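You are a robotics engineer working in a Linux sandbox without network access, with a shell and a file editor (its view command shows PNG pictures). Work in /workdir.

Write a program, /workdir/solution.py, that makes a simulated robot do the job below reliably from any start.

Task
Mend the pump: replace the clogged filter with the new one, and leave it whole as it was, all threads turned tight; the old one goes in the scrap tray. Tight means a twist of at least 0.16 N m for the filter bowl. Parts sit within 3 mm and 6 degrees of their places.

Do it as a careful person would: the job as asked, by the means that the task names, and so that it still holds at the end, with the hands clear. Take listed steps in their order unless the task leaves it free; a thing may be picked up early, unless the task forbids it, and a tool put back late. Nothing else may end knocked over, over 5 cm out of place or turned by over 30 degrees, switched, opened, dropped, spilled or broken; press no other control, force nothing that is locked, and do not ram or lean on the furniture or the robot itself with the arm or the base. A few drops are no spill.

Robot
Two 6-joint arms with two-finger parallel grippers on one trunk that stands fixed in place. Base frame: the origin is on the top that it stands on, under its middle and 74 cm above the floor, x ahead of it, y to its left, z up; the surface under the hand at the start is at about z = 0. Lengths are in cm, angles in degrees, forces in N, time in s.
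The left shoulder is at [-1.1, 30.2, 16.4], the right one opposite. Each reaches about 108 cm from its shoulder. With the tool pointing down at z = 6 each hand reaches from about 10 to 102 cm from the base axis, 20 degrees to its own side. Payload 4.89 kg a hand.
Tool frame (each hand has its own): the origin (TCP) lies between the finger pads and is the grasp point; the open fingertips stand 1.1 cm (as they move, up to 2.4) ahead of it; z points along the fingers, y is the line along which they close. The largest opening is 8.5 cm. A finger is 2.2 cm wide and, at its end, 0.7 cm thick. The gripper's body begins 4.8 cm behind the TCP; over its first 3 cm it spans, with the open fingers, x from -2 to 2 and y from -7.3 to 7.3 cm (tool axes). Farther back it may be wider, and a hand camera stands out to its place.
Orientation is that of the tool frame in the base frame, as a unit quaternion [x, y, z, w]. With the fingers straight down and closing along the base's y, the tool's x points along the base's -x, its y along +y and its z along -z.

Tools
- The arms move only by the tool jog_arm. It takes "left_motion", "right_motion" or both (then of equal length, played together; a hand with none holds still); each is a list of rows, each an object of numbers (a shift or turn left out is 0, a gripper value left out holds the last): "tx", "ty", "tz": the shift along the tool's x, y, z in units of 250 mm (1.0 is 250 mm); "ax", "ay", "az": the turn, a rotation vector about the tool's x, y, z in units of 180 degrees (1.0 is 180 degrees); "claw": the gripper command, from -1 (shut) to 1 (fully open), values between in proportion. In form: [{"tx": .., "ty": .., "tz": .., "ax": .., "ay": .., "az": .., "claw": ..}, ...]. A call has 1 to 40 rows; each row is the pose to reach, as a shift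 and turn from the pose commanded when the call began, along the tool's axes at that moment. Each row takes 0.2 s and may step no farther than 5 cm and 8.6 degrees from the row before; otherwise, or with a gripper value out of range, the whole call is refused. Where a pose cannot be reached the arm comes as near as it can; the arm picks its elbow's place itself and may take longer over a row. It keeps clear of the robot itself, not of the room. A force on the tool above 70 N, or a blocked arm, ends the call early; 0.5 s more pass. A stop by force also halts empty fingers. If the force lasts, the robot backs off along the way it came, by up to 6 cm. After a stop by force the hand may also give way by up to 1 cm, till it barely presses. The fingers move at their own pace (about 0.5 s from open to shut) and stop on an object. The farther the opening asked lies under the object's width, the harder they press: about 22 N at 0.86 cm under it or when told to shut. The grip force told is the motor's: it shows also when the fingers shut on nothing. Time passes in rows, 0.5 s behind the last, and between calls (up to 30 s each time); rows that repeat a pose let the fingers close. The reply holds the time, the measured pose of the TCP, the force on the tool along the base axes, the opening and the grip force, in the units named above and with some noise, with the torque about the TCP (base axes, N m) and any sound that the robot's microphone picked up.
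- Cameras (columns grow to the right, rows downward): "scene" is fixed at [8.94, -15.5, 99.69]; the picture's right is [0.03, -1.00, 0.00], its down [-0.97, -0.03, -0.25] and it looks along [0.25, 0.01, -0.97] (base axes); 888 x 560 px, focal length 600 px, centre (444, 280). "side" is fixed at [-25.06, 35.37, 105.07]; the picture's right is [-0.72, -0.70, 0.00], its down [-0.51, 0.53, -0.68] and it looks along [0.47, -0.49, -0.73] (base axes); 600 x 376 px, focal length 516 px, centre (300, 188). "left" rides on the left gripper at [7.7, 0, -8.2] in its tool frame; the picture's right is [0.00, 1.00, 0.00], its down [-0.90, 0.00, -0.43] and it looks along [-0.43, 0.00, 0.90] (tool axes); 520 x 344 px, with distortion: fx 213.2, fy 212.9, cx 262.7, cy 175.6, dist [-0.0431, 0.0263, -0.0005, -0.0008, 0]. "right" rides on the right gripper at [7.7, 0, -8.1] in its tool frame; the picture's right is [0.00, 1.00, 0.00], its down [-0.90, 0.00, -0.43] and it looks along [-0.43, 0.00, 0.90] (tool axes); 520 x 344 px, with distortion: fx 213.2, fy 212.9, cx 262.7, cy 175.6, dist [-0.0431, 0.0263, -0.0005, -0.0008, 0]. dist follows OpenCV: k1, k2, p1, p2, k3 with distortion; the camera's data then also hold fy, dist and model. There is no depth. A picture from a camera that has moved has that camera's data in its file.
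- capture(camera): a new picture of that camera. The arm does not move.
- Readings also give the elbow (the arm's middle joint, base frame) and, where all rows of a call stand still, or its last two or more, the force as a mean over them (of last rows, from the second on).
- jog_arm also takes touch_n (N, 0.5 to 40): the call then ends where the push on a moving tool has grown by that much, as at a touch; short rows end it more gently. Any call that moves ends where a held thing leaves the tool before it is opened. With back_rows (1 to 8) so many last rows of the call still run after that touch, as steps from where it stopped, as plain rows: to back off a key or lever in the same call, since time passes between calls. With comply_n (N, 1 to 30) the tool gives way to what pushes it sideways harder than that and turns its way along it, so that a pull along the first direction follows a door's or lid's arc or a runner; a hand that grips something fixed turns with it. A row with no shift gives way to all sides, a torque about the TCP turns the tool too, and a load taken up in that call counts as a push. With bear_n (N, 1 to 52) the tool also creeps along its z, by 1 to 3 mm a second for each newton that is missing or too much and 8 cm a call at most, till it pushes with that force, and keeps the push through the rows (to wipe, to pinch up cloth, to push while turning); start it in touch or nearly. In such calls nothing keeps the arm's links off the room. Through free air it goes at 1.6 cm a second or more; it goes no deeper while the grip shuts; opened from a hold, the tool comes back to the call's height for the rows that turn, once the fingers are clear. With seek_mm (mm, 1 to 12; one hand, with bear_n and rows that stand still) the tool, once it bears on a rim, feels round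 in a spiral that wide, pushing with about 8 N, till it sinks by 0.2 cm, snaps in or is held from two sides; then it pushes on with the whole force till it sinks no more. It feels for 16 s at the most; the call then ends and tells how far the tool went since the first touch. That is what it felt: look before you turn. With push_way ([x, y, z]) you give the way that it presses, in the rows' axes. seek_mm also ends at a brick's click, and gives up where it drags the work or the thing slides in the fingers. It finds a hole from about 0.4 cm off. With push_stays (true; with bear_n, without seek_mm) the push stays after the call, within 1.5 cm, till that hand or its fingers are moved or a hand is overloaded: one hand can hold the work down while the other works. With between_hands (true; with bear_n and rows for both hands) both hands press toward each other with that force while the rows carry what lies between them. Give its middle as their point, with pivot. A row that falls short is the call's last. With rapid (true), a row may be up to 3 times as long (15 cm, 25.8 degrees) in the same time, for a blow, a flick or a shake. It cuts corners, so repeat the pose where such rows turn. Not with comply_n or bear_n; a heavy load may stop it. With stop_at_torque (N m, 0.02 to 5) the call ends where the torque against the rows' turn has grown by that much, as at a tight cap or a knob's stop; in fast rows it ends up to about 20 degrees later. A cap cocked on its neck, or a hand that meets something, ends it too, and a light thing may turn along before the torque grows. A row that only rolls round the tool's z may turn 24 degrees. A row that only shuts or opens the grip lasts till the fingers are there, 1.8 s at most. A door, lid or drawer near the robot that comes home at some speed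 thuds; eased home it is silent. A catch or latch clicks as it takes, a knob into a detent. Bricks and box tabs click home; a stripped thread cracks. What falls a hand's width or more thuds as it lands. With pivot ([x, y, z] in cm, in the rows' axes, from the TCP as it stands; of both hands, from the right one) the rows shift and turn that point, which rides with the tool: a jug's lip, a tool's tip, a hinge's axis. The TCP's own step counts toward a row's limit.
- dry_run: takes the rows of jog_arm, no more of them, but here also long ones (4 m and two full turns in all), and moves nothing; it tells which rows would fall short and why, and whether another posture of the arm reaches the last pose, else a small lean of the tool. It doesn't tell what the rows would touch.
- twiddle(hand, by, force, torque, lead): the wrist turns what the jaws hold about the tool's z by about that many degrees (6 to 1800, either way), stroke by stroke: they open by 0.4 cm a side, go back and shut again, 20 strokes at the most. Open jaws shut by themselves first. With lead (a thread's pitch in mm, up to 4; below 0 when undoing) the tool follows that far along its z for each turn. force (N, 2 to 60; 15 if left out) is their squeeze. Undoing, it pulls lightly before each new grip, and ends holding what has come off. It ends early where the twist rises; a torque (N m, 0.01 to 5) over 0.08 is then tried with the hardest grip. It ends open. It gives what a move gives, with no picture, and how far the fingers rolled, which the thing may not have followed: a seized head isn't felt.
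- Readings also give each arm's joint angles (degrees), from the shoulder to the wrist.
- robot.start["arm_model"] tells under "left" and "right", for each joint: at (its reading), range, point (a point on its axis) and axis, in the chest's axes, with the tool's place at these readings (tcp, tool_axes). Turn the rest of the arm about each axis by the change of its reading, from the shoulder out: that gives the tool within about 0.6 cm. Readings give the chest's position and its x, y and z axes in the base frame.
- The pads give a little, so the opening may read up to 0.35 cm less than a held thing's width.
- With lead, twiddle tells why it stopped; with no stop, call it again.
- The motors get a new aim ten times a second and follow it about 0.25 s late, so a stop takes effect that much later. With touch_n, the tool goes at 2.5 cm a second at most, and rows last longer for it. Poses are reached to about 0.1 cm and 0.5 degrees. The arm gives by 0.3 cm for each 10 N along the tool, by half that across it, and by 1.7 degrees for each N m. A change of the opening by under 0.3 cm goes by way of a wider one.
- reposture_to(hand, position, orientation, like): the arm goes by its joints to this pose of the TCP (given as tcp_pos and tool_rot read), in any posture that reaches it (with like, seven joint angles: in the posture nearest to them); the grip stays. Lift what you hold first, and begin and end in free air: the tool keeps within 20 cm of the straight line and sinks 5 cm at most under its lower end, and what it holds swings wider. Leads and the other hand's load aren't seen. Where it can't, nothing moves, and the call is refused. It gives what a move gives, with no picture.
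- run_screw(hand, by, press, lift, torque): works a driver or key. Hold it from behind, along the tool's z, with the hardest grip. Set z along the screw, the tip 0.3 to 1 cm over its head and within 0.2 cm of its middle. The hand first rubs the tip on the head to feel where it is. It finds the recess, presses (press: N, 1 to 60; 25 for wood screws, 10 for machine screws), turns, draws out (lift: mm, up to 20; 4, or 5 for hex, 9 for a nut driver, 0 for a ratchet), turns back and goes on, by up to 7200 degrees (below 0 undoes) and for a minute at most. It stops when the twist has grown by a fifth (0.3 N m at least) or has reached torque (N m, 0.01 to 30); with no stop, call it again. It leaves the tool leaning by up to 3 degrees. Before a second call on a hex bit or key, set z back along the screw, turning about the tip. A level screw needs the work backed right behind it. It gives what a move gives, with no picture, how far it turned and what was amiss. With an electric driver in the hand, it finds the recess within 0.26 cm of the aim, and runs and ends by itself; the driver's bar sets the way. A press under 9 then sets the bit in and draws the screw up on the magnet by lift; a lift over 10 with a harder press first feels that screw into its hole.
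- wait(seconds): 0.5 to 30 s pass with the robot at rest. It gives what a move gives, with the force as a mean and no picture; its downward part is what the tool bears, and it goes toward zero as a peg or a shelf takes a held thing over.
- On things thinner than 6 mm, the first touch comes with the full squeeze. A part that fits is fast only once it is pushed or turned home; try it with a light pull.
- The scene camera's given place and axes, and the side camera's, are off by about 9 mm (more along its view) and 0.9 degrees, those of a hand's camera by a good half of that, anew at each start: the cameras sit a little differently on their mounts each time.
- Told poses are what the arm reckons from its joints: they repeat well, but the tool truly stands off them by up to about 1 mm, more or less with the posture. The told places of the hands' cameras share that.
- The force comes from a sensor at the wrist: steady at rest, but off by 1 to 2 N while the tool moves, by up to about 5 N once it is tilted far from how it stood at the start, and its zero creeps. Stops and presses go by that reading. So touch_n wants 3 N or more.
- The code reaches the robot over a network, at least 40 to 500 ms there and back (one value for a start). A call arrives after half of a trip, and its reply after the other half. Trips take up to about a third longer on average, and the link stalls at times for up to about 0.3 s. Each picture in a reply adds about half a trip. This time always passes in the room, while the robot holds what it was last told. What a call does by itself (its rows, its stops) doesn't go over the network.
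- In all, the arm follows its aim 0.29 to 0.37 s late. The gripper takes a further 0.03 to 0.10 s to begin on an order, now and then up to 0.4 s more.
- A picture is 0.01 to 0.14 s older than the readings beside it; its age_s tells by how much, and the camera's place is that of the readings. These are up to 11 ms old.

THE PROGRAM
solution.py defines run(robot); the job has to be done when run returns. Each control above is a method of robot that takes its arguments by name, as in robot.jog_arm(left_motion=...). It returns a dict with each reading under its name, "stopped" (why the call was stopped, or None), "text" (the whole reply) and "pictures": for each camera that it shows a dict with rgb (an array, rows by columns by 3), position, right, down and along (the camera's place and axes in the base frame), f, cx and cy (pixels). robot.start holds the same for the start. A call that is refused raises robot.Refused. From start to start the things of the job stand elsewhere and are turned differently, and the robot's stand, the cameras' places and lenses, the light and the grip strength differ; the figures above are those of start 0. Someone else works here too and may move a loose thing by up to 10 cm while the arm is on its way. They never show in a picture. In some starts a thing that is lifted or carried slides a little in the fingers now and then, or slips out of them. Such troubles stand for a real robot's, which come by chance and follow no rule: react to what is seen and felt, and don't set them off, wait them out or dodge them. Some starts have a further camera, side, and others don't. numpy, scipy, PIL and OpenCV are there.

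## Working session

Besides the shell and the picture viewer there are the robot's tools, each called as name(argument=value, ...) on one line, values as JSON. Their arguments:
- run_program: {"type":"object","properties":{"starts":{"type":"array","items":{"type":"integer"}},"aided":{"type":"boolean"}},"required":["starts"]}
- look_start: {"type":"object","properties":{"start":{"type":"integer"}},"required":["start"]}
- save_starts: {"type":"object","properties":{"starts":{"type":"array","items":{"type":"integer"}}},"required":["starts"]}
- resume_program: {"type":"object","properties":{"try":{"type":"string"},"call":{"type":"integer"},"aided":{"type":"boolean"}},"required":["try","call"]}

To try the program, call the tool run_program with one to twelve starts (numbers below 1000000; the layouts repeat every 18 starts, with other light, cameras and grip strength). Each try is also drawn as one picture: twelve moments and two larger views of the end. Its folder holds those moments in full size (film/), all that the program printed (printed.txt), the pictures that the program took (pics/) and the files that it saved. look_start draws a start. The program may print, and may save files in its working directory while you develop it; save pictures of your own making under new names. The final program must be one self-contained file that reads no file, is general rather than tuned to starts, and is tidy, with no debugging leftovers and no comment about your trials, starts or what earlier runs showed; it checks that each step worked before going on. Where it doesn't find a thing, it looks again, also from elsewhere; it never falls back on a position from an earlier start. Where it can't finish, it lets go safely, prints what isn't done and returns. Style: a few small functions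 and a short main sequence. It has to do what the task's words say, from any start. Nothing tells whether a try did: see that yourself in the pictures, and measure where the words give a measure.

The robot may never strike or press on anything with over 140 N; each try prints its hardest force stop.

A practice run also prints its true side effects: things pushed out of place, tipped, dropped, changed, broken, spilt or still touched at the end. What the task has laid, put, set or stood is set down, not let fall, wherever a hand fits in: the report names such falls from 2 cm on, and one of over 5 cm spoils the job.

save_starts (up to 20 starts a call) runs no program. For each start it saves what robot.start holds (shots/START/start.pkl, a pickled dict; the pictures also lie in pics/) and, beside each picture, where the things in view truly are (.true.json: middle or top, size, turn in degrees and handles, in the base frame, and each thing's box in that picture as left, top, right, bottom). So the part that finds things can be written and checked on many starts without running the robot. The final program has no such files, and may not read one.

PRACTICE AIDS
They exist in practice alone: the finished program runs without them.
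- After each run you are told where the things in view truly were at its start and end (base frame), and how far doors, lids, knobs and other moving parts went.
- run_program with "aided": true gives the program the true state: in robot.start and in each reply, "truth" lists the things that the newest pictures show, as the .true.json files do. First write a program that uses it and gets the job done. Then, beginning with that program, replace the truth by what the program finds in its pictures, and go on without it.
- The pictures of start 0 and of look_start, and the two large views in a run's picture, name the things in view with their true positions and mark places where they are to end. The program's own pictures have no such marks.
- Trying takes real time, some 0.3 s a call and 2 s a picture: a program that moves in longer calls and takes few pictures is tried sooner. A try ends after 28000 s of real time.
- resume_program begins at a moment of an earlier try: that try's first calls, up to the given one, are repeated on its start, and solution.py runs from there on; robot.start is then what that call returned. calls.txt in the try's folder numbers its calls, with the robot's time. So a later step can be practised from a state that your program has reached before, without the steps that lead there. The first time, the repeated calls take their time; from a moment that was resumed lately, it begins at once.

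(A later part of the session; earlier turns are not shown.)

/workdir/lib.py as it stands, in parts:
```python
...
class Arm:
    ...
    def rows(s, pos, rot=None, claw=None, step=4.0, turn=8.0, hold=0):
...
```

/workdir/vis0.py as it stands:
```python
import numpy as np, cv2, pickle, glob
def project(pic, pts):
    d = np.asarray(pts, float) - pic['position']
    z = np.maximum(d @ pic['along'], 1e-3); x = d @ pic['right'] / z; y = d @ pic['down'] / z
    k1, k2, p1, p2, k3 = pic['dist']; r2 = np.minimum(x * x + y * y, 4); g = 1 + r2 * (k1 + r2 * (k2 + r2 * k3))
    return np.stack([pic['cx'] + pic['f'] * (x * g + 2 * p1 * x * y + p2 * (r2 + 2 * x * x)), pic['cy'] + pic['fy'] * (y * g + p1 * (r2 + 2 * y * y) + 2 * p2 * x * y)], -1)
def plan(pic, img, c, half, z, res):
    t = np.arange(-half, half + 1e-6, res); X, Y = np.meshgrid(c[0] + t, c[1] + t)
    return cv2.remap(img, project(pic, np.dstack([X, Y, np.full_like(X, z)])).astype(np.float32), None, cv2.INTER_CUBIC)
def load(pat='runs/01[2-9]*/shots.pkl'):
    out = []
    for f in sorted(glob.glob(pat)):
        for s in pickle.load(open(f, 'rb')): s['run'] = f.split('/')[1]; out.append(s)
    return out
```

View /workdir/my/a.png

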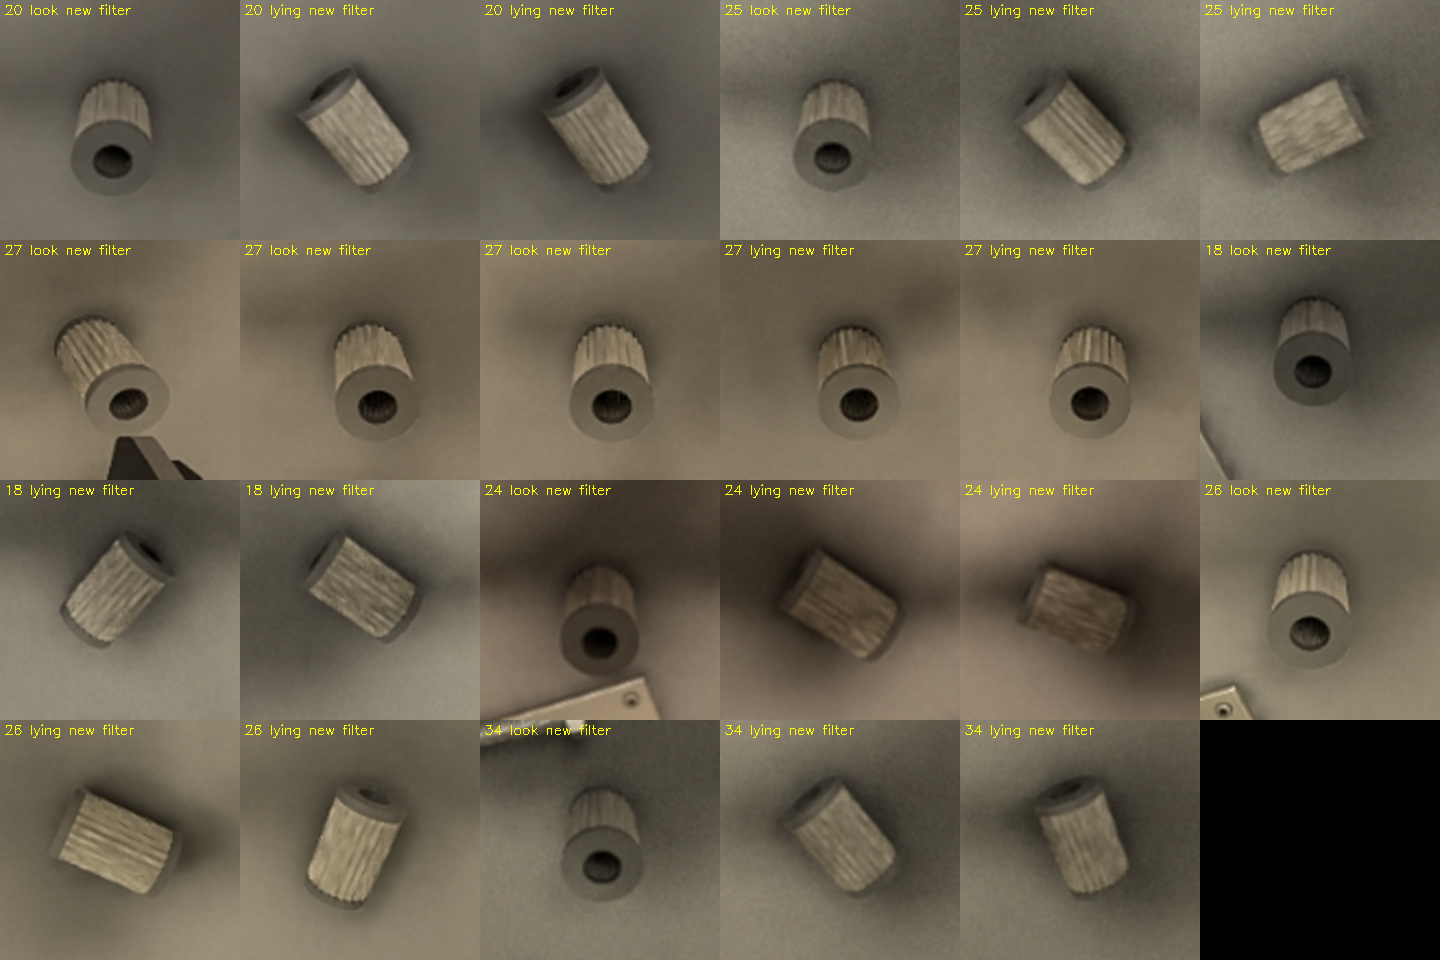

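```bash
cd /workdir && cat > vis2.py <<'E'
import numpy as np, cv2
from collections import namedtuple
from vis0 import project
Part = namedtuple('Part', 'name length radius mark weights pieces')
SIG = [0.6, 3.0]
def filter_part(name, pleats):
    cap, bore = (-0.1, 0), (-1.1, 0)
    return Part(name, 4.4, 1.4, 4.4, (1, 1), [(0, 0, 0.62, bore, 1), (0, 0.3, 1.4, cap, 1), (0.3, 4.1, 1.38, pleats, 1), (4.1, 4.4, 1.4, cap, 1), (4.4, 4.4, 0.62, bore, 1)])
NEW = filter_part('new filter', (0.35, -0.1))
OLD = filter_part('clogged filter', (-0.5, -0.7))
BOWL = Part('filter bowl', 6.3, 2.6, 1.4, (0.2, 1.5), [(0, 0, 2.2, (-0.3, 0.1), 0.5), (0, 1.4, 2.62, (-0.2, 0.85), 1), (1.4, 1.4, 2.2, (-0.4, 0.0), 0.9), (1.4, 6.3, 2.45, (-0.1, 0.2), 0.5)])
UP = np.array([0., 0., 1.])
def shades(rgb):
    c = rgb / np.median(rgb[:230], axis=(0, 1)) + 0.15
    return np.dstack([np.log(c.mean(2) / 1.15), np.log(c[..., 2] / c[..., 0])]).astype(np.float32)
def plan_view(pic, image, centre, n, res):
    t = np.arange(-n, n + 1) * res
    x, y = np.meshgrid(centre[0] + t, centre[1] + t)
    return cv2.remap(image, project(pic, np.dstack([x, y, np.full_like(x, centre[2])])).astype(np.float32), None, cv2.INTER_LINEAR, borderMode=cv2.BORDER_REPLICATE)
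RING = np.c_[np.cos(np.arange(32) * np.pi / 16), np.sin(np.arange(32) * np.pi / 16)]
def sketch(part, middle, axis, eye, level, res):
    foot = middle - axis * part.length / 2
    ring = RING @ np.linalg.svd(axis[None])[2][1:]
    outlines = []
    for lo, hi, radius, shade, opacity in sorted(part.pieces, key=lambda p: -abs((p[0] + p[1]) / 2 - (eye - foot) @ axis)):
        rays = np.vstack([foot + axis * h + ring * radius for h in (lo, hi)]) - eye
        points = eye + rays * ((level - eye[2]) / rays[:, 2:]) - middle
        outlines.append((points[:, :2] / res, shade, opacity))
    n = int(max(np.abs(o[0]).max() for o in outlines) + 0.8 / res) + 1
    canvas = np.zeros((2 * n + 1, 2 * n + 1, 2), np.float32); cover = np.zeros(canvas.shape[:2], np.float32)
    for points, shade, opacity in outlines:
        fine = np.zeros((4 * (2 * n + 1),) * 2, np.uint8)
        cv2.fillConvexPoly(fine, cv2.convexHull(np.round(((points + n) * 4 + 1.5) * 16).astype(np.int32)), 255, shift=4)
        inside = cv2.resize(fine, cover.shape, interpolation=cv2.INTER_AREA) / np.float32(255)
        canvas += (np.float32(shade) - canvas) * (inside * opacity)[..., None]
        cover = np.maximum(cover, inside)
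    window = (cv2.GaussianBlur(cover, (0, 0), 0.3 / res) > 0.05).astype(np.float32)
    return cv2.GaussianBlur(canvas, (0, 0), 0.7), window / window.sum()
Seen = namedtuple('Seen', 'score middle axis')
def bandpass(im, res):
    im = cv2.GaussianBlur(im, (0, 0), 0.1 / res)
    im[..., 0] -= cv2.GaussianBlur(im[..., 0], (0, 0), SIG[0] / res)
    return im
def match(pic, part, middle, axis, reach):
    eye = pic['position']
    level = middle[2] + abs(axis[2]) * (part.mark - part.length / 2)
    res = max((middle - eye) @ pic['along'], 15) / pic['f']
    model, window = sketch(part, middle, axis, eye, level, res)
    m = int(reach / res) + 2
    view = plan_view(pic, pic['shades'], [*middle[:2], level], len(window) // 2 + m, res)
    view, model = bandpass(view, res), bandpass(model, res)
    both = spread = 0
    for k, weight in enumerate(part.weights):
        v, t = view[..., k] * weight, model[..., k] * weight
        t = t - (t * window).sum()
        both += cv2.matchTemplate(v, t * window, cv2.TM_CCORR)
        spread += cv2.matchTemplate(v * v, window, cv2.TM_CCORR) - cv2.matchTemplate(v, window, cv2.TM_CCORR) ** 2 + (t * t * window).sum()
    score = 2 * both / spread
    r, c = np.array(np.unravel_index(score[1:-1, 1:-1].argmax(), (2 * m - 1, 2 * m - 1))) + 1
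    top = lambda a, b, c: np.clip((a - c) / min(2 * (a - 2 * b + c), -1e-9), -0.5, 0.5)
    shift = np.array([c + top(*score[r, c - 1:c + 2]) - m, r + top(*score[r - 1:r + 2, c]) - m, 0]) * res
    return Seen(float(score[r, c]), middle + shift, axis)
def level_axis(deg): return np.array([np.cos(np.radians(deg)), np.sin(np.radians(deg)), 0])
def best_pose(pic, part, xy, reach, floor=0.0, fallen=True):
    poses = [(part.length / 2, UP)]
    if fallen:
        poses += [(part.radius, level_axis(a)) for a in range(0, 360 if part is BOWL else 180, 15)]
        if part is BOWL: poses.append((part.length / 2, -UP))
    seen = max((match(pic, part, np.r_[xy, floor + z], axis, reach) for z, axis in poses), key=lambda s: s.score)
    for _ in range(2): seen = match(pic, part, seen.middle, seen.axis, 0.5)
    return seen
E
cat > ev2.py <<'E'
from vis0 import *
import vis2
from vis2 import *
from scipy.spatial.transform import Rotation as Rot
import time,sys,collections
np.set_printoptions(linewidth=250, precision=2, suppress=True)
P={p.name:p for p in (NEW,OLD,BOWL)}
S=load()
for sig in map(float,sys.argv[1:]):
  vis2.SIG[0]=sig; R=collections.defaultdict(list)
  for s in S:
    pic=s['pic']; pic['shades']=shades(pic['rgb'])
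    if s['tag'] in ('collar','bowl','old') or s['tag'].startswith(('look','lying')):
        n={'collar':'filter bowl','bowl':'filter bowl','old':'clogged filter'}.get(s['tag'],s['tag'].split(' ',1)[-1])
        t=s['truth'][n]; c=np.array(t['centre']); fl=t['foot_top_z'][0] if t['tilt']<20 else 0
        if np.linalg.norm(c[:2]-s['pos'][:2])>3: continue
        up=best_pose(pic,P[n],c[:2],3,fl,False).score
        ly=max(match(pic,P[n],np.r_[c[:2],fl+P[n].radius],level_axis(a),3).score for a in range(0,360 if P[n] is BOWL else 180,15))
        oth=[round(best_pose(pic,p,c[:2],3,fl,fl<1).score,2) for p in P.values() if p.name!=n]
        R[(n,t['tilt']>20,fl>1)].append([*((ly,up) if t['tilt']>20 else (up,ly)),*oth])
  print('sigma',sig)
  for k,v in R.items():
    v=np.array(v); print(k,'true min/med',v[:,0].min().round(2),np.median(v[:,0]).round(2),'wrong pose max',v[:,1].max().round(2),'margin',(v[:,0]-v[:,1]).min().round(2),'others max',v[:,2:].max(0))
E
python ev2.py 0.3 0.6 1.2
```

```text
sigma 0.3
('filter bowl', False, True) true min/med 0.53 0.62 wrong pose max 0.49 margin 0.12 others max [0.43 0.43]
('filter bowl', False, False) true min/med 0.69 0.79 wrong pose max 0.34 margin 0.4 others max [0.3  0.41]
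('clogged filter', False, True) true min/med 0.74 0.82 wrong pose max 0.5 margin 0.32 others max [0.49 0.31]
('filter bowl', True, False) true min/med 0.88 0.94 wrong pose max 0.52 margin 0.36 others max [0.33 0.49]
('clogged filter', True, False) true min/med 0.89 0.93 wrong pose max 0.72 margin 0.21 others max [0.27 0.61]
('new filter', False, False) true min/med 0.71 0.73 wrong pose max 0.43 margin 0.29 others max [0.31 0.34]
('new filter', True, False) true min/med 0.5 0.67 wrong pose max 0.3 margin 0.26 others max [0.29 0.21]
sigma 0.6
('filter bowl', False, True) true min/med 0.52 0.62 wrong pose max 0.49 margin 0.12 others max [0.39 0.42]
('filter bowl', False, False) true min/med 0.69 0.79 wrong pose max 0.34 margin 0.4 others max [0.29 0.39]
('clogged filter', False, True) true min/med 0.67 0.74 wrong pose max 0.45 margin 0.28 others max [0.57 0.31]
('filter bowl', True, False) true min/med 0.88 0.94 wrong pose max 0.52 margin 0.36 others max [0.35 0.45]
('clogged filter', True, False) true min/med 0.87 0.9 wrong pose max 0.65 margin 0.27 others max [0.34 0.61]
('new filter', False, False) true min/med 0.79 0.83 wrong pose max 0.58 margin 0.23 others max [0.48 0.34]
('new filter', True, False) true min/med 0.53 0.76 wrong pose max 0.54 margin 0.15 others max [0.29 0.21]
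sigma 1.2
('filter bowl', False, True) true min/med 0.52 0.61 wrong pose max 0.49 margin 0.11 others max [0.59 0.4 ]
('filter bowl', False, False) true min/med 0.69 0.78 wrong pose max 0.34 margin 0.4 others max [0.41 0.39]
('clogged filter', False, True) true min/med 0.61 0.68 wrong pose max 0.42 margin 0.25 others max [0.58 0.31]
('filter bowl', True, False) true min/med 0.88 0.94 wrong pose max 0.52 margin 0.36 others max [0.48 0.43]
('clogged filter', True, False) true min/med 0.86 0.89 wrong pose max 0.55 margin 0.33 others max [0.48 0.61]
('new filter', False, False) true min/med 0.84 0.87 wrong pose max 0.6 margin 0.24 others max [0.58 0.34]
('new filter', True, False) true min/med 0.58 0.81 wrong pose max 0.6 margin 0.04 others max [0.4  0.21]
```

```bash
cd /workdir && cat > /tmp/v.py <<'E'
import sys; sys.path.insert(0,'/workdir')
from vis0 import *
from vis2 import *
S=load(); rows=[]
def col(a): return cv2.resize(np.hstack([np.clip(a[...,0]*110+128,0,255),np.clip(a[...,1]*110+128,0,255)]).astype(np.uint8),(520,260),interpolation=cv2.INTER_NEAREST)
for tag,k in (('collar',0),('collar',1),('collar',10),('bowl',0),('old',0)):
    s=[s for s in S if s['tag']==tag][k]; pic=s['pic']; sh=shades(pic['rgb'])
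    part=OLD if tag=='old' else BOWL
    c=np.array(s['truth'][part.name]['centre']); level=c[2]+part.mark-part.length/2; res=0.07
    m,w=sketch(part,c,UP,pic['position'],level,res); n=len(w)//2
    v=plan_view(pic,sh,[*c[:2],level],n,res); rgb=cv2.resize(plan_view(pic,pic['rgb'],[*c[:2],level],n,res)[...,::-1],(260,260))
    rows.append(np.hstack([rgb,cv2.cvtColor(np.hstack([col(v),col(m)]),cv2.COLOR_GRAY2BGR)]))
cv2.imwrite('my/a.png',np.vstack(rows))
E
python /tmp/v.py
```

```text
(no output)
```

View /workdir/my/a.png

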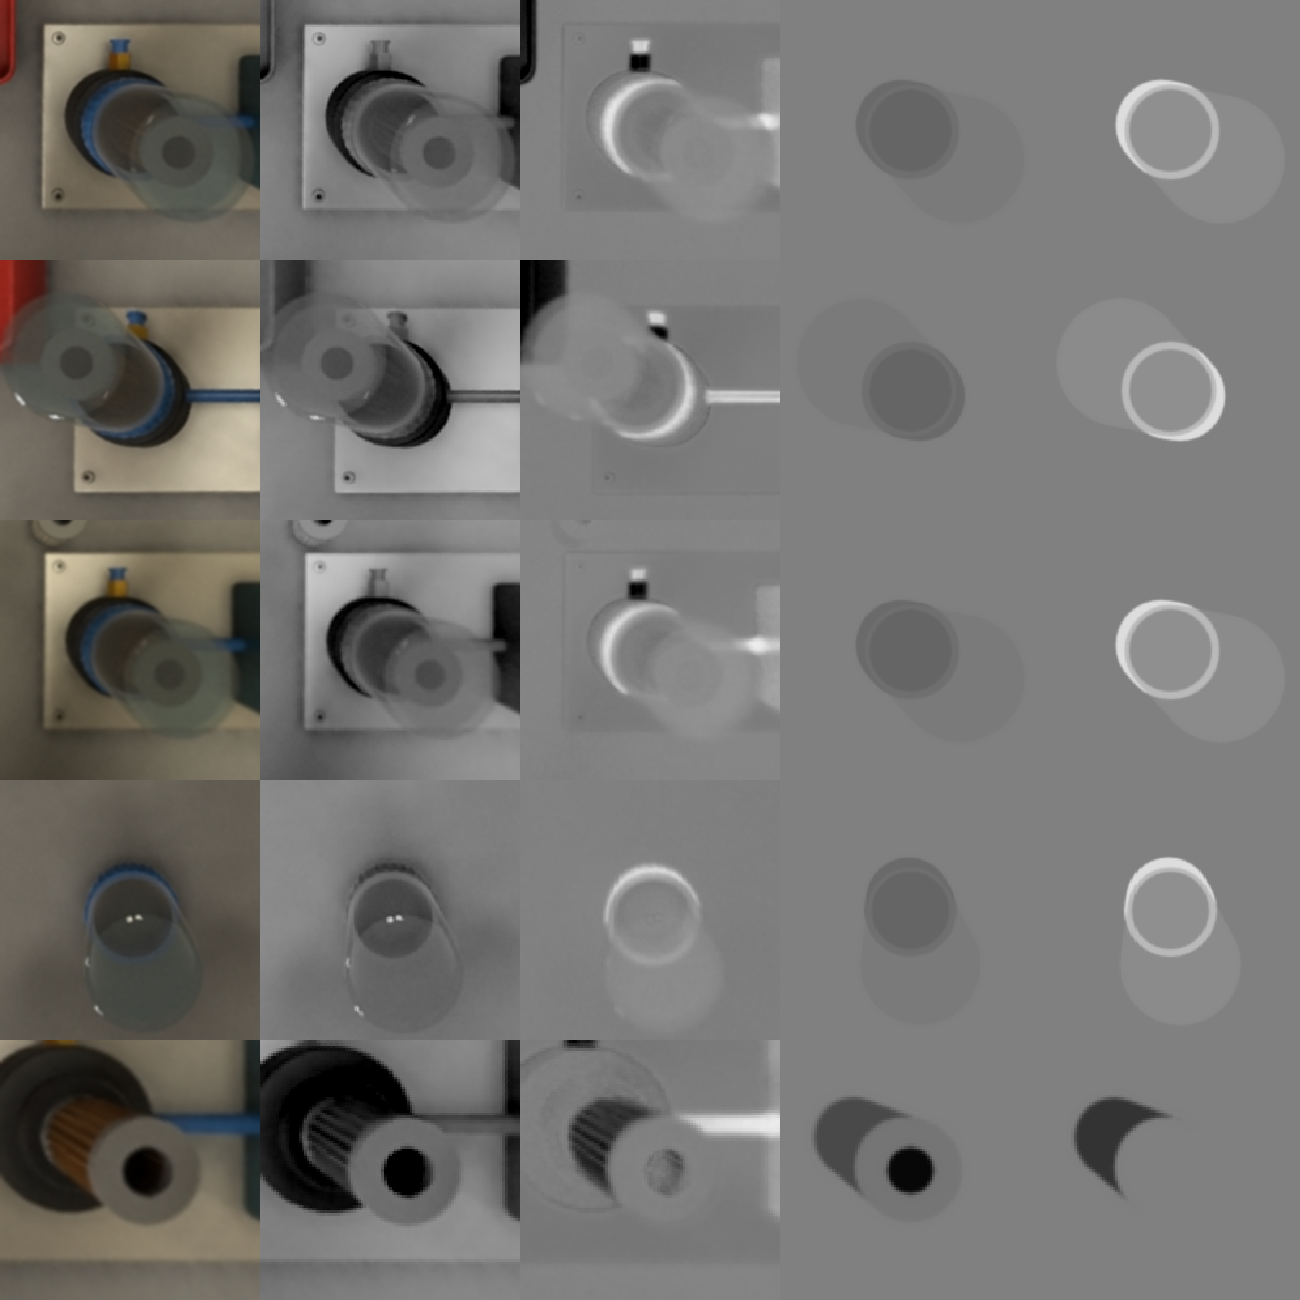

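```bash
cd /workdir && cat > vis3.py <<'E'
import numpy as np, cv2
from collections import namedtuple
from vis0 import project
Part = namedtuple('Part', 'name length radius mark seat grey pieces')
Seen = namedtuple('Seen', 'score middle axis')
UP = np.array([0., 0., 1.])
def filter_part(name, pleats):
    cap, bore = (-0.1, 0), (-1.1, 0)
    return Part(name, 4.4, 1.4, 4.4, 3.9, 1.0, [(0, 0, 0.62, bore, 1), (0, 0.3, 1.4, cap, 1), (0.3, 4.1, 1.38, pleats, 1), (4.1, 4.4, 1.4, cap, 1), (4.4, 4.4, 0.62, bore, 1)])
NEW = filter_part('new filter', (0.3, -0.1))
OLD = filter_part('clogged filter', (-0.5, -0.7))
BOWL = Part('filter bowl', 6.3, 2.6, 1.4, 3.0, 0.4, [(0, 0, 2.2, (-0.3, 0.1), 0.5), (0, 1.4, 2.62, (-0.2, 0.75), 1), (1.4, 1.4, 2.2, (-0.4, 0.0), 0.9), (1.4, 6.3, 2.45, (-0.1, 0.2), 0.55)])
def fitted(part):
    below = [(0.4, 0.4, 4.2, (0.4, 0), 1), (0.4, 3.0, 3.2, (-0.9, 0.2), 1)]
    if part is BOWL: below.append((3.9, 8.3, 1.4, (-0.3, -0.2), 1))
    return part._replace(pieces=[(lo - part.seat, hi - part.seat, *rest) for lo, hi, *rest in below] + part.pieces)
def shades(rgb):
    c = rgb / np.median(rgb[:230], axis=(0, 1)) + 0.15
    return np.dstack([np.log(c.mean(2) / 1.15), np.log(c[..., 2] / c[..., 0])]).astype(np.float32)
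def plan_view(pic, image, centre, n, res):
    t = np.arange(-n, n + 1) * res
    x, y = np.meshgrid(centre[0] + t, centre[1] + t)
    return cv2.remap(image, project(pic, np.dstack([x, y, np.full_like(x, centre[2])])).astype(np.float32), None, cv2.INTER_LINEAR, borderMode=cv2.BORDER_REPLICATE)
RING = np.c_[np.cos(np.arange(32) * np.pi / 16), np.sin(np.arange(32) * np.pi / 16)]
def sketch(part, middle, axis, eye, level, res):
    foot = middle - axis * part.length / 2
    ring = RING @ np.linalg.svd(axis[None])[2][1:]
    outlines = []
    for lo, hi, radius, shade, opacity in sorted(part.pieces, key=lambda p: -abs((p[0] + p[1]) / 2 - (eye - foot) @ axis)):
        rays = np.vstack([foot + axis * h + ring * radius for h in (lo, hi)]) - eye
        points = eye + rays * ((level - eye[2]) / rays[:, 2:]) - middle
        outlines.append((points[:, :2] / res, shade, opacity))
    n = int(max(np.abs(o[0]).max() for o in outlines) + 0.8 / res) + 1
    canvas = np.zeros((2 * n + 1, 2 * n + 1, 2), np.float32); cover = np.zeros(canvas.shape[:2], np.float32)
    for points, shade, opacity in outlines:
        fine = np.zeros((4 * (2 * n + 1),) * 2, np.uint8)
        cv2.fillConvexPoly(fine, cv2.convexHull(np.round(((points + n) * 4 + 1.5) * 16).astype(np.int32)), 255, shift=4)
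        inside = cv2.resize(fine, cover.shape, interpolation=cv2.INTER_AREA) / np.float32(255)
        canvas += (np.float32(shade) - canvas) * (inside * opacity)[..., None]
        cover = np.maximum(cover, inside)
    window = (cv2.GaussianBlur(cover, (0, 0), 0.3 / res) > 0.05).astype(np.float32)
    return cv2.GaussianBlur(canvas, (0, 0), 0.7), window / window.sum()
SIG=[0.6]
def bandpass(im, res):
    im = cv2.GaussianBlur(im, (0, 0), 0.1 / res)
    im[..., 0] -= cv2.GaussianBlur(im[..., 0], (0, 0), SIG[0] / res)
    return im
def match(pic, part, middle, axis, reach):
    eye = pic['position']
    level = middle[2] + abs(axis[2]) * (part.mark - part.length / 2)
    res = max((middle - eye) @ pic['along'], 15) / pic['f']
    model, window = sketch(part, middle, axis, eye, level, res)
    m = int(reach / res) + 2
    view = plan_view(pic, pic['shades'], [*middle[:2], level], len(window) // 2 + m, res)
    view, model = bandpass(view, res), bandpass(model, res)
    both = spread = 0
    for k, weight in enumerate((part.grey, 1)):
        v, t = view[..., k] * weight, model[..., k] * weight
        t = t - (t * window).sum()
        both += cv2.matchTemplate(v, t * window, cv2.TM_CCORR)
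        spread += cv2.matchTemplate(v * v, window, cv2.TM_CCORR) - cv2.matchTemplate(v, window, cv2.TM_CCORR) ** 2 + (t * t * window).sum()
    score = 2 * both / spread
    r, c = np.array(np.unravel_index(score[1:-1, 1:-1].argmax(), (2 * m - 1, 2 * m - 1))) + 1
    top = lambda a, b, c: np.clip((a - c) / min(2 * (a - 2 * b + c), -1e-9), -0.5, 0.5)
    shift = np.array([c + top(*score[r, c - 1:c + 2]) - m, r + top(*score[r - 1:r + 2, c]) - m, 0]) * res
    return Seen(float(score[r, c]), middle + shift, axis)
def level_axis(deg): return np.array([np.cos(np.radians(deg)), np.sin(np.radians(deg)), 0])
def loose_poses(part, step=15):
    poses = [(part.length / 2, UP)] + [(part.radius, level_axis(a)) for a in range(0, 360 if part is BOWL else 180, step)]
    return poses + [(part.length / 2, -UP)] * (part is BOWL)
def best_pose(pic, part, xy, reach, poses):
    seen = max((match(pic, part, np.r_[xy, z], axis, reach) for z, axis in poses), key=lambda s: s.score)
    for _ in range(2): seen = match(pic, part, seen.middle, seen.axis, 0.7)
    return seen
def search(pic, part, poses):
    tiles = np.mgrid[12:49:9, -52:30:9].reshape(2, -1).T
    pix = project(pic, np.c_[tiles, np.full(len(tiles), 3)])
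    tiles = tiles[(np.abs(pix - [260, 120]) < [270, 130]).all(1)]
    found = sorted((best_pose(pic, part, xy, 4.6, poses) for xy in tiles), key=lambda s: -s.score)
    return [s for i, s in enumerate(found) if all(np.linalg.norm(s.middle - o.middle) > 3 for o in found[:i])]
E
cat > ev3.py <<'E'
from vis0 import *
import vis3
from vis3 import *
from scipy.spatial.transform import Rotation as Rot
import time,sys,collections
np.set_printoptions(linewidth=250, precision=1, suppress=True)
S=load()
R=collections.defaultdict(list)
for s in S:
    pic=s['pic']; pic['shades']=shades(pic['rgb'])
    if s['tag'] in ('collar','old'):
        part=BOWL if s['tag']=='collar' else OLD
        c=np.array(s['truth'][part.name]['centre'])
        r=best_pose(pic,fitted(part),c[:2],2,[(part.seat+part.length/2,UP)])
        o=[best_pose(pic,fitted(p),c[:2],2,[(p.seat+p.length/2,UP)]).score for p in (BOWL,OLD,NEW) if p is not part]
        R[s['tag']].append([r.score,*o,*(r.middle-c)[:2]])
for k,v in R.items():
    v=np.array(v); print(k,'score',v[:,0].min().round(2),np.median(v[:,0]).round(2),'others',(v[:,1:3].max(0)*100), 'mean err mm',((v[0::2,3:]+v[1::2,3:])*5).T)
def rep(s,part,model,poses):
    t0=time.time(); f=search(s['pic'],model,poses); t=s['truth'][part.name]; c=np.array(t['centre'])
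    print(s['run'][-2:],s['tag'],f"{part.name:15s} tilt {t['tilt']:2.0f}",c[:2],' | '.join(f"{'*' if np.linalg.norm((x.middle-c)[:2])<2 else ''}{x.score:.2f} {'U' if x.axis[2] else 'L'}{x.middle[:2].round().astype(int)}" for x in f[:4]),f'{time.time()-t0:.1f}s')
for s in S:
    if s['tag']=='over': rep(s,BOWL,fitted(BOWL),[(6.15,UP)])
for s in S:
    if s['tag']=='over': rep(s,NEW,NEW,loose_poses(NEW,30))
for p in (NEW,OLD,BOWL):
  for s in S:
    if s['tag']=='over2': rep(s,p,p,loose_poses(p,30))
E
python ev3.py
```

```text
collar score 0.5 0.59 others [48.5 45. ] mean err mm [[-0.8 -1.1 -0.6 -0.8 -1.8 -1.1  1.7 -0.2  0.5 -1.2  0.7]
 [-0.1 -0.1 -0.8 -0.5 -0.5  1.3  0.4 -0.9  1.6 -0.2  0.2]]
old score 0.67 0.75 others [14.1 63.8] mean err mm [[-1.2 -0.9 -0.  -0.4 -1.6 -0.8  1.7  0.1  0.6 -1.1  0.9]
 [-0.8 -0.5 -1.3 -0.9 -1.1  0.8  0.  -1.2  1.4 -0.8 -0.4]]
20 over filter bowl     tilt  0 [ 27.5 -16. ] *0.71 U[ 28 -16] | 0.47 U[ 42 -15] | 0.44 U[ 42 -19] | 0.22 U[  6 -33] 1.2s
25 over filter bowl     tilt  0 [ 27.5 -16. ] *0.67 U[ 28 -16] | 0.46 U[ 42 -16] | 0.18 U[  9 -44] | 0.18 U[ 49 -36] 1.1s
27 over filter bowl     tilt  0 [ 27.5 -16. ] *0.67 U[ 28 -16] | 0.46 U[ 42 -15] | 0.39 U[ 42 -19] | 0.18 U[ 35 -25] 1.2s
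18 over filter bowl     tilt  0 [ 27.5 -16. ] *0.60 U[ 27 -16] | 0.44 U[ 40 -16] | 0.40 U[ 41 -19] | 0.16 U[ 20 -43] 1.2s
19 over filter bowl     tilt  0 [ 27.5 -16. ] *0.60 U[ 27 -16] | 0.44 U[ 41 -15] | 0.40 U[ 42 -19] | 0.17 U[ 32 -29] 1.3s
23 over filter bowl     tilt  0 [ 27.5 -16. ] *0.59 U[ 28 -16] | 0.47 U[ 42 -15] | 0.42 U[ 42 -19] | 0.23 U[  8 -39] 1.3s
24 over filter bowl     tilt  0 [ 27.5 -16. ] *0.55 U[ 28 -16] | 0.47 U[ 42 -15] | 0.43 U[ 42 -19] | 0.20 U[ 49 -35] 1.2s
26 over filter bowl     tilt  0 [ 27.5 -16. ] *0.67 U[ 27 -16] | 0.46 U[ 41 -16] | 0.44 U[ 42 -19] | 0.17 U[ 9 -5] 1.3s
28 over filter bowl     tilt  0 [ 27.5 -16. ] *0.63 U[ 28 -16] | 0.46 U[ 42 -15] | 0.43 U[ 42 -19] | 0.18 U[ 42 -29] 1.3s
34 over filter bowl     tilt  0 [ 27.5 -16. ] *0.63 U[ 27 -16] | 0.46 U[ 41 -15] | 0.42 U[ 41 -19] | 0.16 U[ 35 -31] 1.3s
35 over filter bowl     tilt  0 [ 27.5 -16. ] *0.65 U[ 28 -16] | 0.47 U[ 42 -16] | 0.16 U[ 16 -37] | 0.15 U[ 24 -50] 1.4s
20 over new filter      tilt  0 [24.7  5.3] *0.79 U[25  5] | 0.65 L[26  9] | 0.54 L[  9 -41] | 0.50 U[ 35 -19] 1.3s
25 over new filter      tilt  0 [25.3  3.4] *0.78 U[26  3] | 0.62 L[27  6] | 0.52 U[45  3] | 0.51 L[ 10 -40] 1.4s
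27 over new filter      tilt  0 [19.6  7.9] *0.71 U[20  9] | 0.50 L[ 10 -41] | 0.49 L[ 47 -11] | 0.47 U[ 35 -19] 1.6s
18 over new filter      tilt  0 [27.6 -3.3] *0.67 U[27 -4] | 0.59 L[29 -1] | 0.52 U[ 41 -28] | 0.52 U[41  3] 1.5s
19 over new filter      tilt  0 [ 30.4 -24.3] *0.64 U[ 30 -24] | 0.50 U[ 45 -28] | 0.49 U[ 34 -19] | 0.46 L[  9 -40] 1.0s
23 over new filter      tilt  0 [ 23.6 -23.8] *0.68 U[ 24 -24] | 0.57 L[ 26 -26] | 0.54 U[ 35 -13] | 0.51 U[ 44 -28] 1.3s
24 over new filter      tilt  0 [ 18.5 -10.6] *0.85 U[ 19 -11] | 0.53 U[ 35 -13] | 0.48 L[50  6] | 0.48 L[ 31 -12] 1.4s
26 over new filter      tilt  0 [19.6 -5. ] *0.74 U[19 -5] | 0.50 L[ 10 -41] | 0.50 U[ 34 -19] | 0.47 U[45  4] 1.2s
28 over new filter      tilt  0 [ 14.4 -14.1] *0.79 U[ 15 -14] | 0.52 U[ 35 -13] | 0.49 U[ 45 -28] | 0.48 L[  9 -40] 1.3s
34 over new filter      tilt  0 [15.4  5.8] *0.73 U[15  6] | 0.64 L[15  9] | 0.53 U[ 34 -19] | 0.51 L[ 54 -32] 1.2s
35 over new filter      tilt  0 [ 43.3 -28.5] 0.52 U[ 35 -19] | 0.49 U[45  5] | 0.48 L[ 25 -12] | 0.47 L[10  5] 1.2s
20 over2 new filter      tilt 90 [24.5 -0.9] *0.80 L[25 -1] | 0.58 U[23 -4] | 0.56 L[  9 -41] | 0.50 U[46  4] 1.1s
25 over2 new filter      tilt 90 [23.5 -1. ] *0.78 L[24 -1] | 0.50 U[ 35 -13] | 0.48 L[ 10 -40] | 0.46 L[10  5] 1.2s
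27 over2 new filter      tilt  0 [25.  16.1] *0.73 U[25 17] | 0.67 L[26 22] | 0.53 U[32 10] | 0.52 L[ 10 -41] 1.2s
18 over2 new filter      tilt 90 [24.7 -1. ] *0.79 L[24 -2] | 0.58 U[23 -4] | 0.51 U[ 41 -28] | 0.50 U[ 34 -13] 1.2s
19 over2 new filter      tilt  0 [ 30.4 -24.3] *0.66 U[ 30 -24] | 0.50 U[ 45 -28] | 0.46 L[  9 -40] | 0.45 L[ 38 -10] 1.1s
23 over2 new filter      tilt  0 [ 23.6 -23.8] *0.67 U[ 24 -24] | 0.58 L[ 26 -26] | 0.53 U[ 35 -13] | 0.50 U[ 45 -27] 1.1s
24 over2 new filter      tilt 90 [23.5 -0.9] *0.76 L[24 -1] | 0.52 U[ 35 -13] | 0.47 L[50  6] | 0.47 U[ 45 -29] 1.1s
26 over2 new filter      tilt 90 [23.9 -0.8] *0.68 L[24 -1] | 0.52 U[24 -4] | 0.50 L[  9 -41] | 0.49 U[ 34 -13] 1.1s
28 over2 new filter      tilt  0 [ 14.4 -14.1] *0.81 U[ 15 -14] | 0.50 U[ 35 -19] | 0.49 U[ 45 -28] | 0.47 U[45  4] 1.1s
34 over2 new filter      tilt 90 [24.8 -1.2] *0.75 L[24 -1] | 0.52 U[ 34 -13] | 0.49 U[ 44 -28] | 0.49 U[22 -3] 1.6s
35 over2 new filter      tilt  0 [ 43.3 -28.5] 0.51 U[ 35 -13] | 0.50 U[31  9] | 0.47 L[10  5] | 0.46 U[45  5] 1.4s
20 over2 clogged filter  tilt 90 [33.8 12.9] *0.84 L[34 13] | 0.57 L[ 20 -20] | 0.55 L[ 11 -21] | 0.54 L[44  9] 1.0s
25 over2 clogged filter  tilt 90 [33.5 13.1] *0.81 L[34 13] | 0.57 L[ 36 -38] | 0.57 L[ 34 -30] | 0.53 L[ 39 -29] 1.1s
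27 over2 clogged filter  tilt 90 [33.7 13.1] *0.93 L[34 14] | 0.61 L[ 32 -30] | 0.60 L[ 39 -35] | 0.54 L[ 25 -41] 1.6s
18 over2 clogged filter  tilt 90 [33.4 13.1] *0.81 L[33 12] | 0.56 L[ 30 -33] | 0.54 L[ 23 -36] | 0.54 U[ 35 -46] 1.6s
19 over2 clogged filter  tilt 90 [32.8 13.3] *0.92 L[33 14] | 0.57 U[ 43 -34] | 0.56 L[ 32 -36] | 0.55 L[ 39 -32] 1.6s
23 over2 clogged filter  tilt 90 [33.1 13.3] *0.87 L[33 13] | 0.57 L[ 23 -37] | 0.55 L[ 26 -30] | 0.52 U[ 34 -34] 1.6s
24 over2 clogged filter  tilt 90 [32.8 13.2] *0.92 L[33 13] | 0.57 L[ 33 -45] | 0.56 L[ 42 -34] | 0.55 L[ 33 -39] 1.2s
26 over2 clogged filter  tilt 90 [32.8 13.2] *0.89 L[32 13] | 0.56 U[ 28 -47] | 0.56 L[ 25 -33] | 0.55 L[ 32 -31] 1.2s
28 over2 clogged filter  tilt 90 [32.4 13. ] *0.87 L[33 13] | 0.80 U[ 15 -14] | 0.62 L[ 35 -30] | 0.61 U[ 43 -36] 1.1s
34 over2 clogged filter  tilt 90 [33.9 12.9] *0.91 L[34 13] | 0.57 L[ 33 -38] | 0.55 U[ 35 -41] | 0.55 L[ 28 -29] 1.0s
35 over2 clogged filter  tilt 90 [33.7 12.6] *0.81 L[34 12] | 0.56 U[ 21 -45] | 0.55 L[ 30 -32] | 0.55 L[ 21 -31] 1.0s
20 over2 filter bowl     tilt 93 [40.1  2.9] 0.93 L[41  8] | *0.92 L[41  3] | 0.75 L[ 43 -15] | 0.69 L[ 42 -21] 5.0s
25 over2 filter bowl     tilt 93 [41.5  2. ] *0.84 L[42  1] | 0.82 L[45  4] | 0.76 L[43  6] | 0.76 L[ 43 -15] 4.9s
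27 over2 filter bowl     tilt 93 [40.1  3.2] *0.92 L[41  4] | 0.87 L[45  7] | 0.74 L[ 43 -18] | 0.74 L[ 43 -14] 4.7s
18 over2 filter bowl     tilt 93 [40.6  2.5] 0.73 L[ 42 -18] | 0.64 L[ 33 -18] | 0.64 L[ 40 -12] | 0.61 L[37  5] 5.3s
19 over2 filter bowl     tilt 92 [40.4  2.6] *0.94 L[40  3] | 0.90 L[43  7] | 0.73 L[ 43 -18] | 0.69 L[ 41 -21] 5.2s
23 over2 filter bowl     tilt 92 [38.7  2.2] 0.88 L[37  6] | *0.88 L[39  2] | 0.76 L[ 43 -15] | 0.66 L[ 41 -21] 5.2s
24 over2 filter bowl     tilt 92 [40.2  2.9] 0.91 L[41  8] | *0.90 L[41  3] | 0.75 L[ 43 -15] | 0.66 L[ 42 -21] 5.1s
26 over2 filter bowl     tilt 93 [40.7  2.6] *0.89 L[40  3] | 0.86 L[45  5] | 0.75 L[ 43 -15] | 0.73 L[ 42 -20] 4.9s
28 over2 filter bowl     tilt 92 [38.6  0.6] *0.95 L[39  1] | 0.92 L[36  5] | 0.75 L[ 43 -18] | 0.74 L[ 43 -15] 5.1s
34 over2 filter bowl     tilt 93 [39.5  2.8] 0.91 L[39  7] | *0.89 L[39  2] | 0.75 L[ 42 -15] | 0.69 L[ 41 -21] 5.5s
35 over2 filter bowl     tilt 92 [39.5  2.8] *0.95 L[40  2] | 0.95 L[38  7] | 0.75 L[ 43 -15] | 0.68 L[ 41 -21] 5.6s
```

```bash
cd /workdir && cat > /tmp/m.py <<'E'
import sys; sys.path.insert(0,'/workdir')
from vis0 import *
from vis3 import *
import collections
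np.set_printoptions(linewidth=250, precision=2, suppress=True)
def sh3(rgb):
    c = rgb / np.median(rgb[:230], axis=(0, 1)) + 0.15
    return np.dstack([np.log(c.mean(2) / 1.15), np.log(c[..., 2] / c[..., 1]), np.log(c[..., 1] / c[..., 0])]).astype(np.float32)
P={p.name:p for p in (NEW,OLD,BOWL)}
S=load(); R=collections.defaultdict(list)
for s in S:
    pic=s['pic']; pic['shades']=shades(pic['rgb']); s3=sh3(pic['rgb'])
    if s['tag']=='over':
        for name,p in (('teal',[37,-16,7.8]),('tray',[*s['truth']['scrap tray']['centre'][:2],0.4]),('plate',[31.5,-12,0.4])):
            u=project(pic,np.array(p)).round().astype(int); R[name].append(np.median(s3[u[1]-2:u[1]+3,u[0]-2:u[0]+3].reshape(-1,3),0))
    if s['tag'] in ('collar','bowl','old') or s['tag'].startswith(('look','lying')):
        n={'collar':'filter bowl','bowl':'filter bowl','old':'clogged filter'}.get(s['tag'],s['tag'].split(' ',1)[-1])
        t=s['truth'][n]; c=np.array(t['centre']); part=P[n]
        if np.linalg.norm(c[:2]-s['pos'][:2])>3: continue
        r=best_pose(pic,part,c[:2],1.2,[(c[2],UP)] if t['tilt']<20 else loose_poses(part)[1:])
        level=r.middle[2]+abs(r.axis[2])*(part.mark-part.length/2)
        masks=[]
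        for k in range(len(part.pieces)):
            q=part._replace(pieces=[(a,b,rr,(float(i==k),0),1 if op>0.7 or i==k else 0) for i,(a,b,rr,sh,op) in enumerate(part.pieces)])
            masks.append(sketch(q,r.middle,r.axis,pic['position'],level,0.05)[0][...,0]>0.97)
        v=plan_view(pic,s3,[*r.middle[:2],level],len(masks[0])//2,0.05)
        if part is BOWL: masks=[masks[1]&~masks[3],masks[1]&masks[3],masks[2],masks[3]&~masks[1]&~masks[2]]
        out=~cv2.dilate(np.any(masks,0).astype(np.uint8),np.ones((7,7))).astype(bool)&cv2.dilate(np.any(masks,0).astype(np.uint8),np.ones((21,21))).astype(bool)
        for k,m in enumerate(masks+[out]):
            if m.sum()>15: R[(n,'lying' if t['tilt']>20 else 'mounted' if c[2]>5 else 'up',k)].append(np.median(v[m],0))
for k in sorted(R,key=str):
    v=np.array(R[k]); print(k,len(v),np.median(v,0),'sd',v.std(0))
E
python /tmp/m.py
```

```text
('clogged filter', 'lying', 0) 3 [-0.59 -0.02 -0.  ] sd [0.13 0.01 0.  ]
('clogged filter', 'lying', 1) 22 [-0.16 -0.01 -0.  ] sd [0.12 0.01 0.01]
('clogged filter', 'lying', 2) 22 [-0.78 -0.4  -0.28] sd [0.11 0.03 0.01]
('clogged filter', 'lying', 3) 22 [-0.5  -0.03 -0.01] sd [0.13 0.01 0.  ]
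('clogged filter', 'lying', 4) 9 [-1.11 -0.06 -0.02] sd [0.2  0.03 0.02]
('clogged filter', 'lying', 5) 22 [-0.38 -0.01 -0.01] sd [0.11 0.01 0.  ]
('clogged filter', 'mounted', 2) 33 [-0.99 -0.38 -0.25] sd [0.09 0.03 0.03]
('clogged filter', 'mounted', 3) 33 [-0.36 -0.02  0.02] sd [0.11 0.01 0.02]
('clogged filter', 'mounted', 4) 33 [-1.85 -0.07 -0.09] sd [0.04 0.02 0.02]
('clogged filter', 'mounted', 5) 33 [-0.49 -0.05 -0.  ] sd [0.21 0.01 0.02]
('filter bowl', 'lying', 0) 22 [-0.45  0.35  0.38] sd [0.09 0.02 0.02]
('filter bowl', 'lying', 1) 8 [-0.44  0.11  0.08] sd [0.09 0.07 0.08]
('filter bowl', 'lying', 2) 9 [-0.44  0.13  0.1 ] sd [0.06 0.02 0.02]
('filter bowl', 'lying', 3) 22 [-0.19  0.02  0.08] sd [0.08 0.01 0.01]
('filter bowl', 'lying', 4) 22 [-0.17  0.    0.  ] sd [0.14 0.01 0.  ]
('filter bowl', 'mounted', 0) 22 [-0.52  0.29  0.29] sd [0.08 0.03 0.03]
('filter bowl', 'mounted', 1) 22 [-0.3   0.03  0.08] sd [0.05 0.01 0.02]
('filter bowl', 'mounted', 2) 22 [-0.52 -0.03  0.03] sd [0.04 0.01 0.02]
('filter bowl', 'mounted', 3) 22 [-0.18  0.01  0.1 ] sd [0.05 0.01 0.02]
('filter bowl', 'mounted', 4) 22 [-0.15 -0.02  0.03] sd [0.11 0.01 0.02]
('filter bowl', 'up', 0) 22 [-0.47  0.27  0.22] sd [0.11 0.02 0.02]
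('filter bowl', 'up', 1) 22 [-0.33  0.11  0.08] sd [0.07 0.02 0.01]
('filter bowl', 'up', 2) 22 [-0.54  0.01  0.03] sd [0.06 0.01 0.01]
('filter bowl', 'up', 3) 22 [-0.27  0.02  0.07] sd [0.1  0.01 0.01]
('filter bowl', 'up', 4) 22 [-0.17 -0.   -0.  ] sd [0.13 0.01 0.01]
('new filter', 'lying', 0) 4 [-0.89 -0.01 -0.  ] sd [0.17 0.02 0.01]
('new filter', 'lying', 1) 12 [-0.43 -0.01 -0.01] sd [0.15 0.02 0.01]
('new filter', 'lying', 2) 12 [-0.01 -0.05 -0.02] sd [0.17 0.02 0.01]
('new filter', 'lying', 3) 12 [-0.4  -0.02 -0.01] sd [0.22 0.03 0.01]
('new filter', 'lying', 4) 2 [-1.08 -0.06 -0.03] sd [0.26 0.02 0.02]
('new filter', 'lying', 5) 12 [-0.34 -0.01 -0.  ] sd [0.11 0.02 0.01]
('new filter', 'up', 2) 10 [-0.13 -0.03 -0.02] sd [0.14 0.02 0.01]
('new filter', 'up', 3) 10 [-0.28 -0.02 -0.01] sd [0.12 0.01 0.01]
('new filter', 'up', 4) 10 [-1.28 -0.08 -0.04] sd [0.24 0.03 0.01]
('new filter', 'up', 5) 10 [-0.17 -0.01 -0.  ] sd [0.12 0.01 0.  ]
plate 11 [ 0.39 -0.03  0.01] sd [0.06 0.01 0.01]
teal 11 [-0.22  0.06  0.29] sd [0.03 0.01 0.01]
tray 11 [-0.3  -0.12 -0.98] sd [0.04 0.02 0.04]
```

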